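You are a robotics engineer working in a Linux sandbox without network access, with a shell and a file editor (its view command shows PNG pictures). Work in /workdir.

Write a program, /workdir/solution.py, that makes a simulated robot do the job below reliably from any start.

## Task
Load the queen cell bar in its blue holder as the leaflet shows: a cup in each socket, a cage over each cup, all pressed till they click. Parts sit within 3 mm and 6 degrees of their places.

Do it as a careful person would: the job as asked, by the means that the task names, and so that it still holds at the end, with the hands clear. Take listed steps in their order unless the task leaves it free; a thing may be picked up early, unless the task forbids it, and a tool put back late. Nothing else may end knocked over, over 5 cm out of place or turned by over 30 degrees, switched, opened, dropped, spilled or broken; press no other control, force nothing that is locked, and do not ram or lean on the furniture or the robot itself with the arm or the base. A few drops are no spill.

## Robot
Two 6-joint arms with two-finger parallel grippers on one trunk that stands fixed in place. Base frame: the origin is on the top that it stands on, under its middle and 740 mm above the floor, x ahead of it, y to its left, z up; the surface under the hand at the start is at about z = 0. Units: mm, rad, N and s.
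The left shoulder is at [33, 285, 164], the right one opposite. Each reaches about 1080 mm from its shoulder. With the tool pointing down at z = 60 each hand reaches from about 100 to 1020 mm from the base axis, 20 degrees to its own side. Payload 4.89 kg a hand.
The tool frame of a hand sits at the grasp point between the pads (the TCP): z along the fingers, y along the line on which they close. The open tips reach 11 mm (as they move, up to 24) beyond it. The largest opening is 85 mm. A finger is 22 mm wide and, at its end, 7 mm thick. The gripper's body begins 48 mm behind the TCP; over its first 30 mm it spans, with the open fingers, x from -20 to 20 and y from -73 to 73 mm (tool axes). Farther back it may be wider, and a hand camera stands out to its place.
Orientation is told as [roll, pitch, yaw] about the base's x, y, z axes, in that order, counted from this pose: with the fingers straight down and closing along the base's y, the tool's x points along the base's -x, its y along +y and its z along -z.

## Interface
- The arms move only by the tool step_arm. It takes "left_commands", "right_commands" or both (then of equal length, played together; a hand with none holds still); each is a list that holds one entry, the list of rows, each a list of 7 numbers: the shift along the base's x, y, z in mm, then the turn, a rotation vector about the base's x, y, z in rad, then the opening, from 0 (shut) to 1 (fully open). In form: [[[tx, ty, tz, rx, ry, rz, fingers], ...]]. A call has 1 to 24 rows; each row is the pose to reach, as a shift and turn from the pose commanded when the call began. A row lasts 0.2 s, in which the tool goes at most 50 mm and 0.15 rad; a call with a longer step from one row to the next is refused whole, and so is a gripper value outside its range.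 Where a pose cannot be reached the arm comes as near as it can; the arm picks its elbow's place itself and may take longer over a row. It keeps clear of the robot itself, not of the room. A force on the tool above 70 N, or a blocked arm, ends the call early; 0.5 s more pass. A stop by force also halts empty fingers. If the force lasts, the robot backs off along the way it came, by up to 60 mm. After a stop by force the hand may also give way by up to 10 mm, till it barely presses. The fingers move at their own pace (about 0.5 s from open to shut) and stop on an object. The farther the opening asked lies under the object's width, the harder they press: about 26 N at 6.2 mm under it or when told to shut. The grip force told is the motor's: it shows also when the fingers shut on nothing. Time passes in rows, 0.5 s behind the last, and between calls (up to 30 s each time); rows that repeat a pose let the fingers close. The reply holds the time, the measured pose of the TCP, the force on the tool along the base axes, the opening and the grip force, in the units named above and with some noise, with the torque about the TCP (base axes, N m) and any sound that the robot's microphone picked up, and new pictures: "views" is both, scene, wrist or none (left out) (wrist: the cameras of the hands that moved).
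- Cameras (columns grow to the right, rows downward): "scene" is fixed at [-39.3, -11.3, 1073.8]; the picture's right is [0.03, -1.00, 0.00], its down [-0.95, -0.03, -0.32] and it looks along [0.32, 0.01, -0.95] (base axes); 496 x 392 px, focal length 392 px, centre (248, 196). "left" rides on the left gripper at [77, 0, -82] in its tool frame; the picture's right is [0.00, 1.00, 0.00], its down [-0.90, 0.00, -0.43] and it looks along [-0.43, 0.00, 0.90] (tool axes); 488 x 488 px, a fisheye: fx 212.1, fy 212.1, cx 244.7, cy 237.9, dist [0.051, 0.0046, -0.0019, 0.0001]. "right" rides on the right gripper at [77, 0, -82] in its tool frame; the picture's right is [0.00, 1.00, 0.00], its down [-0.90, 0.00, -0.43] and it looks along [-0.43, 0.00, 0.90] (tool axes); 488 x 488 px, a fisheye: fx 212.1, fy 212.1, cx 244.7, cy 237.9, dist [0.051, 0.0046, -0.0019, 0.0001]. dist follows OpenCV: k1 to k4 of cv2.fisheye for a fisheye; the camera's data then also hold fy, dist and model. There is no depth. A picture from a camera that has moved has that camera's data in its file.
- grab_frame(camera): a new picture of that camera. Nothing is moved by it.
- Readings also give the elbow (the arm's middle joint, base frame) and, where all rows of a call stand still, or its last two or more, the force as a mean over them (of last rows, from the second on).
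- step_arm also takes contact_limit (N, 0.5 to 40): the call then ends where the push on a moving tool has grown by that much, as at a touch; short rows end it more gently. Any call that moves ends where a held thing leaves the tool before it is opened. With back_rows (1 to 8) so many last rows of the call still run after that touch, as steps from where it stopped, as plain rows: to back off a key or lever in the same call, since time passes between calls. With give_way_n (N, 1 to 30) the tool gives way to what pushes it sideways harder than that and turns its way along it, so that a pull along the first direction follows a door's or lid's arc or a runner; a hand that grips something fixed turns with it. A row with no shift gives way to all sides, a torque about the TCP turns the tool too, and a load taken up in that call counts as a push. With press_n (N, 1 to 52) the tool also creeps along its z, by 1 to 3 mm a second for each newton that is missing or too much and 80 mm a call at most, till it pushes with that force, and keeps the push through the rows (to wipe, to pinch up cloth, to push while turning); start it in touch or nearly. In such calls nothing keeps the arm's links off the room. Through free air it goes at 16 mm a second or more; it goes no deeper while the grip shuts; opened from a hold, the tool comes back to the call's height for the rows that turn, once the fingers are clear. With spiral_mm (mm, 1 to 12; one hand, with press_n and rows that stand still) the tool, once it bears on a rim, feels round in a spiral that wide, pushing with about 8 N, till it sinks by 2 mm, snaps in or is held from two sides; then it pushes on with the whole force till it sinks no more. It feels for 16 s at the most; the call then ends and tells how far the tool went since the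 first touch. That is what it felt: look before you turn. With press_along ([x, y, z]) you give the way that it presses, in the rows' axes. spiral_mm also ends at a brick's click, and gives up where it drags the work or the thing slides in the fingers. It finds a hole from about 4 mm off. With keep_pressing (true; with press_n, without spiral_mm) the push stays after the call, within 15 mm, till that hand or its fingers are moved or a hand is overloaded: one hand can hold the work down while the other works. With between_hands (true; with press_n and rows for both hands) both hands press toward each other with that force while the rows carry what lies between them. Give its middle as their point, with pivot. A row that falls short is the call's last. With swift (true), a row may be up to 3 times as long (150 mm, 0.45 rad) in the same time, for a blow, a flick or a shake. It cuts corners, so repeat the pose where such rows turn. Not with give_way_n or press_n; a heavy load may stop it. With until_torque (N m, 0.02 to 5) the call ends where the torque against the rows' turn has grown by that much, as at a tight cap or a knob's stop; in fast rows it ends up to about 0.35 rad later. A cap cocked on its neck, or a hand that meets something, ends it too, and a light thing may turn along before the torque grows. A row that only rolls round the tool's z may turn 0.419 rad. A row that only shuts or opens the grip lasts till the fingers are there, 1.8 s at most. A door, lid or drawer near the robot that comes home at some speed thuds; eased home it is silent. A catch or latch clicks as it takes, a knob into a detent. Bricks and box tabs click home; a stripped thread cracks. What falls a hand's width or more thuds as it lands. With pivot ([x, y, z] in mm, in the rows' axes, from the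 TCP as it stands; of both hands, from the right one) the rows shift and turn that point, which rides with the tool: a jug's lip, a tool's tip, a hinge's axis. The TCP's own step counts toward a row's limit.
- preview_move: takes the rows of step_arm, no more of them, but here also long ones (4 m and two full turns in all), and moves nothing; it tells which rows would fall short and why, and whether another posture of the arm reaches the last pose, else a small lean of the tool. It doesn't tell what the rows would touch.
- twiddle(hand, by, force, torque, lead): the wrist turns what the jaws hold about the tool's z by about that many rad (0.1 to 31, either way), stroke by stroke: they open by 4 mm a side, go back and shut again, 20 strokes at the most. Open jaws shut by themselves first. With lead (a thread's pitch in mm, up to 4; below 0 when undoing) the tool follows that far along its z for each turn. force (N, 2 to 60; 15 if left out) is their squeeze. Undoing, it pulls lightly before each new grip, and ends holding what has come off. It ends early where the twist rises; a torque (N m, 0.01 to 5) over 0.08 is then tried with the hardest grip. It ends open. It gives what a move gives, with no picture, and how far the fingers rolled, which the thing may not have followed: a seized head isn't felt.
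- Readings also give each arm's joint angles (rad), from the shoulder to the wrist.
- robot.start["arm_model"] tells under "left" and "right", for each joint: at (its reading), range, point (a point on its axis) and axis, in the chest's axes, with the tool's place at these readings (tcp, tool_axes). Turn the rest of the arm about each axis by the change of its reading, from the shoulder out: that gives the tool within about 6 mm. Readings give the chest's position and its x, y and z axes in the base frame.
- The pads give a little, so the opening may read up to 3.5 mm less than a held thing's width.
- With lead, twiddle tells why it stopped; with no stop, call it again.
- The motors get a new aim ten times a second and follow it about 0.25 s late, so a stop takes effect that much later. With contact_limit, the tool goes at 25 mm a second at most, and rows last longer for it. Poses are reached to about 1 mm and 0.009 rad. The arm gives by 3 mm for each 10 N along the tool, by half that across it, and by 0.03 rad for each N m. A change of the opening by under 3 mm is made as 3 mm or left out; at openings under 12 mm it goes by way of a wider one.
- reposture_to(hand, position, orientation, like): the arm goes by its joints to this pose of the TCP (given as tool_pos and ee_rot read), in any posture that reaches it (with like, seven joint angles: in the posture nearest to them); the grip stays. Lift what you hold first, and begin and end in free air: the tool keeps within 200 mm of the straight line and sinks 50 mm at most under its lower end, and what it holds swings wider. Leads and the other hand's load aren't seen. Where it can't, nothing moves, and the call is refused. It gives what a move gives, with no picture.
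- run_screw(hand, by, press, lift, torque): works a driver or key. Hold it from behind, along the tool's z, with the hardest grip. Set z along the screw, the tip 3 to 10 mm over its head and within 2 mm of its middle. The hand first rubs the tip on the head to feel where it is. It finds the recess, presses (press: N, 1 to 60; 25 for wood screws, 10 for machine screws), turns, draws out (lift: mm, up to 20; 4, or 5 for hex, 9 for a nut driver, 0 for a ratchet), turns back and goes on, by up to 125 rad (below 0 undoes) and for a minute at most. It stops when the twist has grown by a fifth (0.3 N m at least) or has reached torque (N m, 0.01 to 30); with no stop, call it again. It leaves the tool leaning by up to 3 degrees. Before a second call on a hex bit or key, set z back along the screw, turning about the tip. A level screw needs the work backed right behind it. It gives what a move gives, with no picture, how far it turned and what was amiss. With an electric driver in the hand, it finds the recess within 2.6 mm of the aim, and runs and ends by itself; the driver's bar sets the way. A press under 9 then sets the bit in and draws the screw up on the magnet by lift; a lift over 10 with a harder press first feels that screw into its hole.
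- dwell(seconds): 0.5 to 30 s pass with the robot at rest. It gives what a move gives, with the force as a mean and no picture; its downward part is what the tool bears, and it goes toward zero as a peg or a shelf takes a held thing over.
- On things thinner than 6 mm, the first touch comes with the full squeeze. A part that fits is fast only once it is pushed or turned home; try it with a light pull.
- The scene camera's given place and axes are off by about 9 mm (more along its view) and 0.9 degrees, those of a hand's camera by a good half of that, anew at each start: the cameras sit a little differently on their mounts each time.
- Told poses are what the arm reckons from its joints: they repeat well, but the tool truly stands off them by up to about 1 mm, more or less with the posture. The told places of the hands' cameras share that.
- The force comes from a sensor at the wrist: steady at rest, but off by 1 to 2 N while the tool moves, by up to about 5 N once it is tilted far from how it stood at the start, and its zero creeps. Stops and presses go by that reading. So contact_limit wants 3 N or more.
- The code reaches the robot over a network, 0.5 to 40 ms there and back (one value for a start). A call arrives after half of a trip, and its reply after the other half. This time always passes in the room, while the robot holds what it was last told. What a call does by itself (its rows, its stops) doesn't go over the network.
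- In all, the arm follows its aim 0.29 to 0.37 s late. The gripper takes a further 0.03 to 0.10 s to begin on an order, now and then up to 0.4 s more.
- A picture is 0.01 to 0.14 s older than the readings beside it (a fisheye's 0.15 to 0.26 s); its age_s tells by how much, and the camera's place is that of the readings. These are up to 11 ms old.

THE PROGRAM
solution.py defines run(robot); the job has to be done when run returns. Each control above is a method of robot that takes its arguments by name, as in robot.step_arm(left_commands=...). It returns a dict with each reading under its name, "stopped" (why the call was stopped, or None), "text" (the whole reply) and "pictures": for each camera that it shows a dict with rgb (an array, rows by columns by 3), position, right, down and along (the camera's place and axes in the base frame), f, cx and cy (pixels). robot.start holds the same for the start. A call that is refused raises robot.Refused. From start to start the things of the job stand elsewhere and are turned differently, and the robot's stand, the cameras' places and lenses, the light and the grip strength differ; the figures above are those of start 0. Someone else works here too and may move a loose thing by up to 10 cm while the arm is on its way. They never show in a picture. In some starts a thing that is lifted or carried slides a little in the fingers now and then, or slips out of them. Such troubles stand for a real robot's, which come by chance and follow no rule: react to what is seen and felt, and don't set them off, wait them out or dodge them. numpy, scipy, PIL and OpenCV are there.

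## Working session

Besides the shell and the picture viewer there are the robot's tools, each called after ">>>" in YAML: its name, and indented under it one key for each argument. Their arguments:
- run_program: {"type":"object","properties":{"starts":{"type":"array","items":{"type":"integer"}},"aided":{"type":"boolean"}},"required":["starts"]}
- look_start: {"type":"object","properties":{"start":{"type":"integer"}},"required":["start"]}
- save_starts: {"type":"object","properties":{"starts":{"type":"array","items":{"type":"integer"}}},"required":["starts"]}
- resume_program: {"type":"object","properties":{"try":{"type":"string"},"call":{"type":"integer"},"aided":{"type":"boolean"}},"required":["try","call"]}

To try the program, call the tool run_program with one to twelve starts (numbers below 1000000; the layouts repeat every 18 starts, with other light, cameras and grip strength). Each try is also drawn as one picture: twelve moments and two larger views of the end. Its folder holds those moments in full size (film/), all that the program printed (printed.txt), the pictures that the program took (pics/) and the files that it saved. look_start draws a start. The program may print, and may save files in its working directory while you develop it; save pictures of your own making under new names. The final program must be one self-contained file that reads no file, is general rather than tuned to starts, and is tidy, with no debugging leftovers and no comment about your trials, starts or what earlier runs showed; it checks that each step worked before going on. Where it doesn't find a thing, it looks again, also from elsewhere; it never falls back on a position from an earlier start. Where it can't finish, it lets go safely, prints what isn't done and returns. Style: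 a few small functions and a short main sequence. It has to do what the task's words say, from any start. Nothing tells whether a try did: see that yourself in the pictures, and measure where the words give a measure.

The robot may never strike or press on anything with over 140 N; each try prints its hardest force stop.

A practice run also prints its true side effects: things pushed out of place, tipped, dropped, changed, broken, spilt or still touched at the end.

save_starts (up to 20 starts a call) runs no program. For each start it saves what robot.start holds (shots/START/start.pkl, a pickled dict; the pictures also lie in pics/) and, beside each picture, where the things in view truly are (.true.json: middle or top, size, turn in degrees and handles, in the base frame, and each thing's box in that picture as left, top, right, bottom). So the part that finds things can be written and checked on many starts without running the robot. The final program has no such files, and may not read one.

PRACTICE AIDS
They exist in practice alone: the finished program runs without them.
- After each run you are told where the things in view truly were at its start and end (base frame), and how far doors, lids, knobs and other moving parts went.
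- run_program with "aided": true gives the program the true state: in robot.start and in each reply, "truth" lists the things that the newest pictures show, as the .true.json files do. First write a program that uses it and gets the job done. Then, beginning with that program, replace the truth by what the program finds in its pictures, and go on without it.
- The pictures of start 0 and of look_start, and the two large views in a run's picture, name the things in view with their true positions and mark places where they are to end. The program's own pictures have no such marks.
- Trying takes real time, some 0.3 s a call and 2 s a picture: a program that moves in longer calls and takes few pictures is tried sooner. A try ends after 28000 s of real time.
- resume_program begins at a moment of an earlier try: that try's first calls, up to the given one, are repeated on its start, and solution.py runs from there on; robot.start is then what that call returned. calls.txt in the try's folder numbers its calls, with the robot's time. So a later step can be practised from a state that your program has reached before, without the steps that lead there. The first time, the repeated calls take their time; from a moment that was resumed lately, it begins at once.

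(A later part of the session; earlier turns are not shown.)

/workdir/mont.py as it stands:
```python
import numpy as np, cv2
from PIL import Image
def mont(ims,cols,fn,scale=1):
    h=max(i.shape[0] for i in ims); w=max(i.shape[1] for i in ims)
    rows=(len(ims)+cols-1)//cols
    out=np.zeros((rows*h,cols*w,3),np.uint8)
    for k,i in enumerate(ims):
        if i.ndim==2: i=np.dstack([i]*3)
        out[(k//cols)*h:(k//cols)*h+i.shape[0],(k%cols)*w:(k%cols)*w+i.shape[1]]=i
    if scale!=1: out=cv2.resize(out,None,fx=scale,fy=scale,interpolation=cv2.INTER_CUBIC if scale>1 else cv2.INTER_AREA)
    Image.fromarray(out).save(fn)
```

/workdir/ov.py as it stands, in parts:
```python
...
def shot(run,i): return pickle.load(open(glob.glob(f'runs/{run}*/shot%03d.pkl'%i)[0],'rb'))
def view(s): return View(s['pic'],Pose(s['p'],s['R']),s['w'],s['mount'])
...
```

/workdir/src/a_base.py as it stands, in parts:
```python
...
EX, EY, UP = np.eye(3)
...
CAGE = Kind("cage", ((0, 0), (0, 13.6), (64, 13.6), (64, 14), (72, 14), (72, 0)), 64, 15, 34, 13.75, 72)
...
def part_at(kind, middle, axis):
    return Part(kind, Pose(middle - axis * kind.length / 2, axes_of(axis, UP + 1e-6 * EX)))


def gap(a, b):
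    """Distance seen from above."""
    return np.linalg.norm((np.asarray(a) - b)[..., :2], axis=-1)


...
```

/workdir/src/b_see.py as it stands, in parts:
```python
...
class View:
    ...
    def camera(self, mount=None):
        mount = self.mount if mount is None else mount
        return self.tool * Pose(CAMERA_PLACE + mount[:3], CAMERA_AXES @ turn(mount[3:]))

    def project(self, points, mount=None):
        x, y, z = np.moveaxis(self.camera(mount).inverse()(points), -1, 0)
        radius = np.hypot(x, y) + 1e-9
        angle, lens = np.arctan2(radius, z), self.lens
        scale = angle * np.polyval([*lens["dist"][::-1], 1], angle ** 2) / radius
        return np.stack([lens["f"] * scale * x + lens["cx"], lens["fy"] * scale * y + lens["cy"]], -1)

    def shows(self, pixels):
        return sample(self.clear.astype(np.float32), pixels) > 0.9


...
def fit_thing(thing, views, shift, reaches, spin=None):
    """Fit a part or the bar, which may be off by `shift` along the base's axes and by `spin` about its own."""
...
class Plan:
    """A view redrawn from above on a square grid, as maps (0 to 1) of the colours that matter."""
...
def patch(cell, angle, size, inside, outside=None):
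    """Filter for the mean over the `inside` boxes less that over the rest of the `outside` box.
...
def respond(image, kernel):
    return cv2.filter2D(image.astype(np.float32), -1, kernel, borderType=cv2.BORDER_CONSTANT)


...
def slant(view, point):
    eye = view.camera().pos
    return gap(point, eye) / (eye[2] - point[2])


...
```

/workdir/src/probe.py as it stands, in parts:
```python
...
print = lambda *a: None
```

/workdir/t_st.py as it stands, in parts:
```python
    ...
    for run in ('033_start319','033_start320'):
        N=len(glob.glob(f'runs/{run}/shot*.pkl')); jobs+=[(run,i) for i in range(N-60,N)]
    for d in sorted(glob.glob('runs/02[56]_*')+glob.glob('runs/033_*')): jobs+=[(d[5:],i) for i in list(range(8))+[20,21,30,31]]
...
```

>>> run_program:
  starts: [314,320,323]
  aided: true

```text
start 314: the program ran to its end; ended at 1975 s after 867 calls; force stops 0; side effects: none; picture: runs/034_start314/film.png
truly, at the start (base frame, mm): cell bar middle [199.0, 84.0, 12.0], turned -96.0 degrees; queen cell cup middle [356.0, 158.0, 9.0], turned -46.0 degrees; roller cage middle [204.0, -192.0, 14.0], turned -160.0 degrees; queen cell cup middle [117.0, 81.0, 9.0], turned 143.0 degrees; roller cage middle [111.0, -26.0, 14.0], turned 153.0 degrees; queen cell cup middle [416.0, 326.0, 9.0], turned -151.0 degrees; roller cage middle [381.0, -348.0, 14.0], turned -140.0 degrees; roller cage middle [385.0, -208.0, 14.0], turned 15.0 degrees; queen cell cup middle [402.0, 382.0, 9.0], turned -178.0 degrees; roller cage middle [265.0, -164.0, 14.0], turned 116.0 degrees; cell bar leaflet middle [573.0, -60.0, 133.0], turned -88.0 degrees
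truly, at the end (base frame, mm): cell bar middle [199.0, 84.0, 12.0], turned -96.0 degrees; queen cell cup middle [356.0, 158.0, 9.0], turned -46.0 degrees; roller cage middle [204.0, -192.0, 14.0], turned -160.0 degrees; queen cell cup middle [104.0, 141.0, 9.0], turned -172.0 degrees; roller cage middle [430.0, 114.0, 14.0], turned 30.0 degrees; queen cell cup middle [461.0, 265.0, 9.0], turned 0.0 degrees; roller cage middle [381.0, -348.0, 14.0], turned -140.0 degrees; queen cell cup middle [416.0, -35.0, 9.0], turned 30.0 degrees; roller cage middle [412.0, 338.0, 36.0], turned -151.0 degrees; queen cell cup middle [402.0, 382.0, 9.0], turned -178.0 degrees; roller cage middle [265.0, -164.0, 14.0], turned 116.0 degrees; cup rack middle [290.0, 305.0, 10.0], turned -90.0 degrees; frame top bar middle [260.0, 625.0, 30.0], turned -90.0 degrees; frame bottom bar middle [320.0, 625.0, 25.0], turned -90.0 degrees; bar rest middle [290.0, 625.0, 10.0], turned -90.0 degrees; cage rack middle [303.0, -262.0, 11.0], turned -74.0 degrees
cup 1 at [387. 122.  18.]; seen standing in survey 1; fetched; cup -1 at [426. 189.  18.]; seen standing in survey 1; fetched; cage 1 at [439.   2.  37.]; seen standing in survey 4; seen LYING in survey 5; fetched; cage -1 at [413. 338.  37.]; FAILED

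start 320: the program ran to its end; ended at 1292 s after 569 calls; force stops 0; side effects: none; picture: runs/034_start320/film.png
truly, at the start (base frame, mm): cell bar middle [110.0, 102.0, 12.0], turned -106.0 degrees; queen cell cup middle [454.0, 105.0, 9.0], turned 68.0 degrees; roller cage middle [202.0, 34.0, 14.0], turned -40.0 degrees; queen cell cup middle [342.0, -36.0, 21.0], turned -72.0 degrees; roller cage middle [242.0, 75.0, 14.0], turned -147.0 degrees; queen cell cup middle [420.0, 170.0, 9.0], turned -22.0 degrees; roller cage middle [470.0, -127.0, 14.0], turned 6.0 degrees; queen cell cup middle [400.0, 36.0, 9.0], turned 0.0 degrees; roller cage middle [438.0, -145.0, 14.0], turned 175.0 degrees; queen cell cup middle [245.0, 277.0, 9.0], turned 38.0 degrees; roller cage middle [459.0, -198.0, 14.0], turned 13.0 degrees; cell bar leaflet middle [605.0, 165.0, 133.0], turned -96.0 degrees; cage rack middle [340.0, -225.0, 11.0], turned -90.0 degrees; cup rack middle [340.0, 305.0, 10.0], turned -90.0 degrees
truly, at the end (base frame, mm): cell bar middle [110.0, 102.0, 12.0], turned -106.0 degrees; queen cell cup middle [454.0, 105.0, 9.0], turned 68.0 degrees; roller cage middle [170.0, -45.0, 36.0], turned 1.0 degrees; queen cell cup middle [202.0, -232.0, 9.0], turned -150.0 degrees; roller cage middle [242.0, 75.0, 14.0], turned -147.0 degrees; queen cell cup middle [420.0, 170.0, 9.0], turned -22.0 degrees; roller cage middle [470.0, -127.0, 14.0], turned 6.0 degrees; queen cell cup middle [400.0, 36.0, 9.0], turned 0.0 degrees; roller cage middle [438.0, -145.0, 14.0], turned 175.0 degrees; queen cell cup middle [221.0, 250.0, 9.0], turned -90.0 degrees; roller cage middle [459.0, -198.0, 14.0], turned 13.0 degrees; cell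 bar leaflet middle [605.0, 165.0, 133.0], turned -96.0 degrees; cup rack middle [340.0, 305.0, 10.0], turned -90.0 degrees; cage rack middle [340.0, -225.0, 11.0], turned -90.0 degrees
cup 1 at [459. 310.  18.]; seen standing in survey 1; fetched; cup -1 at [263.   5.  18.]; seen standing in survey 1; fetched; cage 1 at [170. -44.  37.]; FAILED

start 323: the program ran to its end; ended at 1662 s after 736 calls; force stops 0; side effects: none; picture: runs/034_start323/film.png
truly, at the start (base frame, mm): cell bar middle [159.0, 89.0, 12.0], turned 85.0 degrees; queen cell cup middle [442.0, 89.0, 9.0], turned 35.0 degrees; roller cage middle [311.0, -351.0, 14.0], turned -44.0 degrees; queen cell cup middle [227.0, 29.0, 9.0], turned 21.0 degrees; roller cage middle [287.0, 18.0, 24.0], turned -112.0 degrees; queen cell cup middle [288.0, 415.0, 9.0], turned 57.0 degrees; roller cage middle [315.0, -298.0, 19.0], turned -47.0 degrees; queen cell cup middle [228.0, 338.0, 9.0], turned -71.0 degrees; roller cage middle [239.0, -65.0, 14.0], turned -62.0 degrees; queen cell cup middle [321.0, -43.0, 21.0], turned 157.0 degrees; roller cage middle [434.0, -111.0, 14.0], turned 173.0 degrees; cell bar leaflet middle [607.0, 142.0, 133.0], turned -87.0 degrees; cage rack middle [252.0, -249.0, 11.0], turned -108.0 degrees; cup rack middle [340.0, 305.0, 10.0], turned -90.0 degrees
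truly, at the end (base frame, mm): cell bar middle [159.0, 89.0, 12.0], turned 85.0 degrees; queen cell cup middle [442.0, 89.0, 9.0], turned 35.0 degrees; roller cage middle [311.0, -351.0, 14.0], turned -44.0 degrees; queen cell cup middle [227.0, 29.0, 9.0], turned 21.0 degrees; roller cage middle [397.0, -157.0, 36.0], turned 163.0 degrees; queen cell cup middle [288.0, 415.0, 9.0], turned 57.0 degrees; roller cage middle [315.0, -298.0, 19.0], turned -47.0 degrees; queen cell cup middle [399.0, -215.0, 9.0], turned 60.0 degrees; roller cage middle [239.0, -65.0, 14.0], turned -62.0 degrees; queen cell cup middle [321.0, -43.0, 21.0], turned 157.0 degrees; roller cage middle [459.0, -80.0, 14.0], turned -180.0 degrees; cup rack middle [340.0, 305.0, 10.0], turned -90.0 degrees; frame top bar middle [310.0, 625.0, 30.0], turned -90.0 degrees; frame bottom bar middle [370.0, 625.0, 25.0], turned -90.0 degrees; bar rest middle [340.0, 625.0, 10.0], turned -90.0 degrees; cell bar leaflet middle [607.0, 142.0, 133.0], turned -87.0 degrees
cup 1 at [257. 136.  18.]; seen standing in survey 1; fetched; cup -1 at [ 433. -288.   18.]; seen standing in survey 1; fetched; cage 1 at [233. 189.  37.]; seen standing in survey 4; fetched; cage -1 at [ 397. -157.   37.]; FAILED
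```

```bash
cd /workdir && cat > t_v.py <<'E'
from ov import *
ims=[]; kind=CAGE
for run,c in (('034_start314',(412,338,36)),('034_start320',(170,-45,36)),('034_start323',(397,-157,36))):
    N=len(glob.glob(f'runs/{run}/shot*.pkl')); c=np.array(c,float)
    V=[view(shot(run,i)) for i in range(N-60,N)]; top=c+UP*31
    V=[v for v in V if v.shows(v.project(c[None]))[0] and slant(v,top)<0.9]; V.sort(key=lambda v:slant(v,c)); row=[]
    for k,v in enumerate(V):
        eye=v.camera().pos; side=0.8*kind.radius
        plan=Plan(v,top,(60,60),1.5,67)
        disc = patch(plan.cell, 0, 25, [(-side, side, side)], (-side - 9, side + 9, side + 9))
        score = respond(np.max([plan.cream, plan.yellow, plan.brown], 0), disc)
        s=score[gap(plan.points,top)<8].max()
        m=[round(fit_thing(part_at(kind,c+[2,1,0],UP*w),[v],(3,3,1),(4,2),(1e-3,)*3)[1],2) for w in (1,-1)]
        row.append('%.2f:%.2f %.2f/%.2f'%(slant(v,top),s,*m))
        if k in np.linspace(0,len(V)-1,5).astype(int):
            u,w=v.project(c).astype(int); h=45
            im=np.pad(v.rgb,((h,h),(h,h),(0,0)))[w:w+2*h,u:u+2*h]; im=cv2.resize(im.clip(0,255).astype(np.uint8),(240,240),interpolation=cv2.INTER_CUBIC)
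            cv2.putText(im,'%.2f'%slant(v,top),(5,20),0,0.6,(255,0,0),2); ims.append(im)
    print(run,' | '.join(row))
mont(ims,5,'v/a.png')
E
python3 t_v.py; grep -n "SETBACK" runs/034_start314/log.txt | head; grep -A30 "PUT cage 1" runs/034_start314/log.txt | grep -v shot | cut -c1-150 | head -5;  grep -B22 -m1 "not where\|met some" runs/034_start314/log.txt | grep -v "  shot" | cut -c1-150
```

```text
034_start314 0.12:0.65 0.77/0.81 | 0.17:0.65 0.81/0.76 | 0.29:0.62 0.87/0.93 | 0.42:0.58 0.85/0.85 | 0.43:0.61 0.81/0.87 | 0.57:0.60 0.86/0.86 | 0.60:0.46 0.81/0.84 | 0.61:0.54 0.71/0.73 | 0.61:0.69 0.88/0.94 | 0.66:0.46 0.74/0.72 | 0.73:0.12 0.94/0.93 | 0.76:0.64 0.82/0.90 | 0.77:0.69 0.83/0.89 | 0.86:0.55 0.74/0.86
034_start320 0.20:0.85 0.79/0.79 | 0.20:0.84 0.80/0.72 | 0.50:0.80 0.76/0.76 | 0.57:0.82 0.71/0.78 | 0.60:0.78 0.92/0.84 | 0.72:0.77 0.92/0.78 | 0.75:0.82 0.65/0.71 | 0.84:0.80 0.94/0.87 | 0.85:0.80 0.96/0.96
034_start323 0.14:0.67 0.86/0.66 | 0.30:0.67 0.94/0.95 | 0.43:0.67 0.85/0.96 | 0.47:0.50 0.85/0.78 | 0.51:0.54 0.73/0.66 | 0.52:0.54 0.76/0.75 | 0.56:0.51 0.84/0.77 | 0.66:0.37 0.79/0.72 | 0.72:0.55 0.87/0.95 | 0.75:0.58 0.65/0.72 | 0.75:0.43 0.71/0.68 | 0.76:0.45 0.84/0.91 | 0.77:0.67 0.85/0.94
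86:SETBACK the thing slipped out of the fingers
116:SETBACK the fingers did not close on the thing
188:SETBACK none in sight
213:SETBACK none in sight
238:SETBACK none in sight
273:SETBACK the thing slipped out of the fingers
340:SETBACK none in sight
365:SETBACK none in sight
390:SETBACK none in sight
415:SETBACK none in sight
PUT cage 1 at [439.   2.  37.]
bar [198.83  85.08   0.57] [0.1  0.99 0.  ] 0.9577836411609498
   part cage [ 203.98 -192.13   13.9 ] [-0.33  0.94 -0.02] 0.95
   part cup [401.59 382.07  10.59] [-1.   -0.05 -0.01] 0.94
   part cage [ 265.16 -163.4    13.98] [-0.9  -0.45 -0.01] 0.92
```

View /workdir/v/a.png

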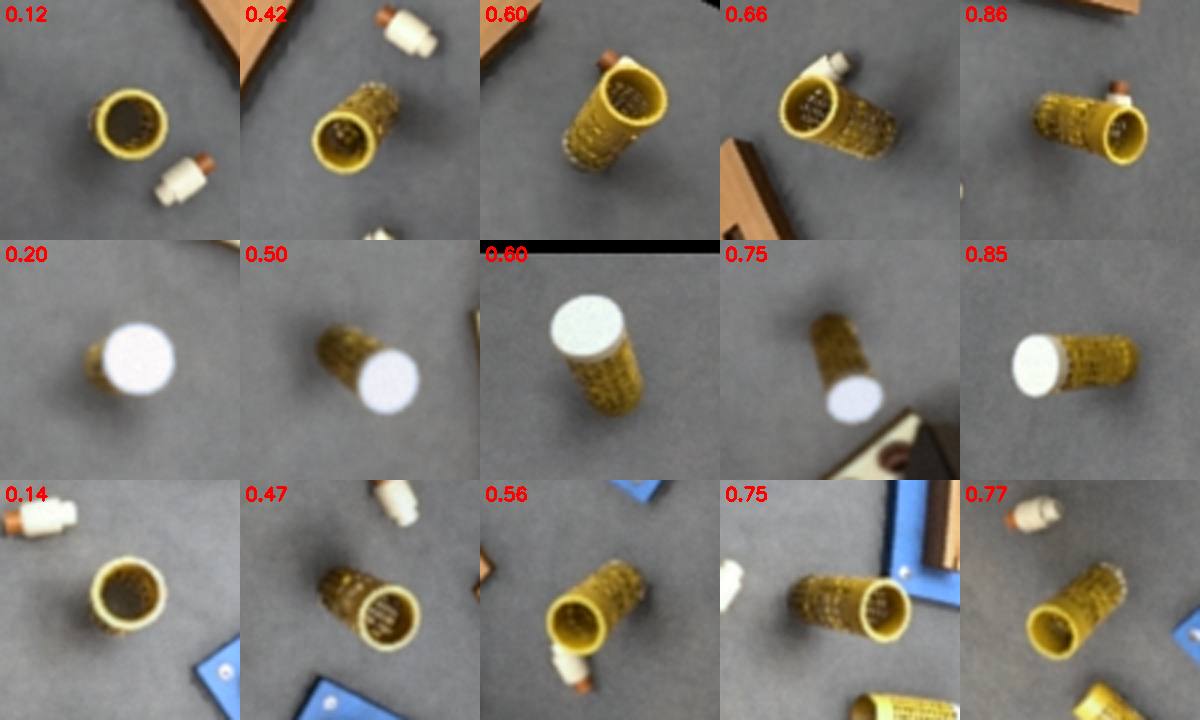

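```bash
cd /workdir && ls && cat build.sh && wc -l src/*.py final_v5.py
```

```text
ba0.py
brief.py
build.sh
cal0_told_left.pkl
cal0_told_right.pkl
cal0_tool_left.pkl
cal0_tool_right.pkl
cal_left.pkl
cal_right.pkl
data
edit.py
final_v5.py
fit_holder.py
fits.pkl
geo.py
geo0.pkl
kin0.py
lg.sh
lib0.py
m1.py
m2.py
m3.py
m4.py
mont.py
moved.py
ov.py
pairs.pkl
pics
prev.pkl
runs
shots
show.py
sim.py
solution.py
src
src_v1
src_v4
src_v5
src_v6a
stand.pkl
start0
summ.py
t_bar.py
t_bar2.py
t_base.py
t_big.py
t_cage.py
t_cal.py
t_cal2.py
t_cap.py
t_cv.py
t_dbg.py
t_det.py
t_f.py
t_fit.py
t_hand.py
t_leaf.py
t_loc.py
t_m.py
t_map.py
t_pair.py
t_pm.py
t_r.py
t_rect.py
t_ring.py
t_roll.py
t_sh.py
t_show.py
t_slip.py
t_st.py
t_tb.py
t_v.py
t_w.py
t_w2.py
t_wall.py
v
#!/bin/sh
# build.sh [extra files...]: concatenates the parts into solution.py; without extras the log lines are stripped (final form)
cd /workdir && cat src/a_base.py src/b_see.py src/c_move.py src/d_plan.py src/e_job.py "$@" > solution.py
[ $# -eq 0 ] && sed -i '/^ *log(/d' solution.py
python -m pyflakes solution.py 2>/dev/null | head; python -c "import ast;ast.parse(open('/workdir/solution.py').read())"; wc -l solution.py
   160 src/a_base.py
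    27 src/askew.py
   418 src/b_see.py
   188 src/c_move.py
   184 src/d_plan.py
    52 src/dev.py
    24 src/drop.py
   435 src/e_job.py
    33 src/probe.py
    21 src/x1.py
  1329 final_v5.py
  2871 total
```

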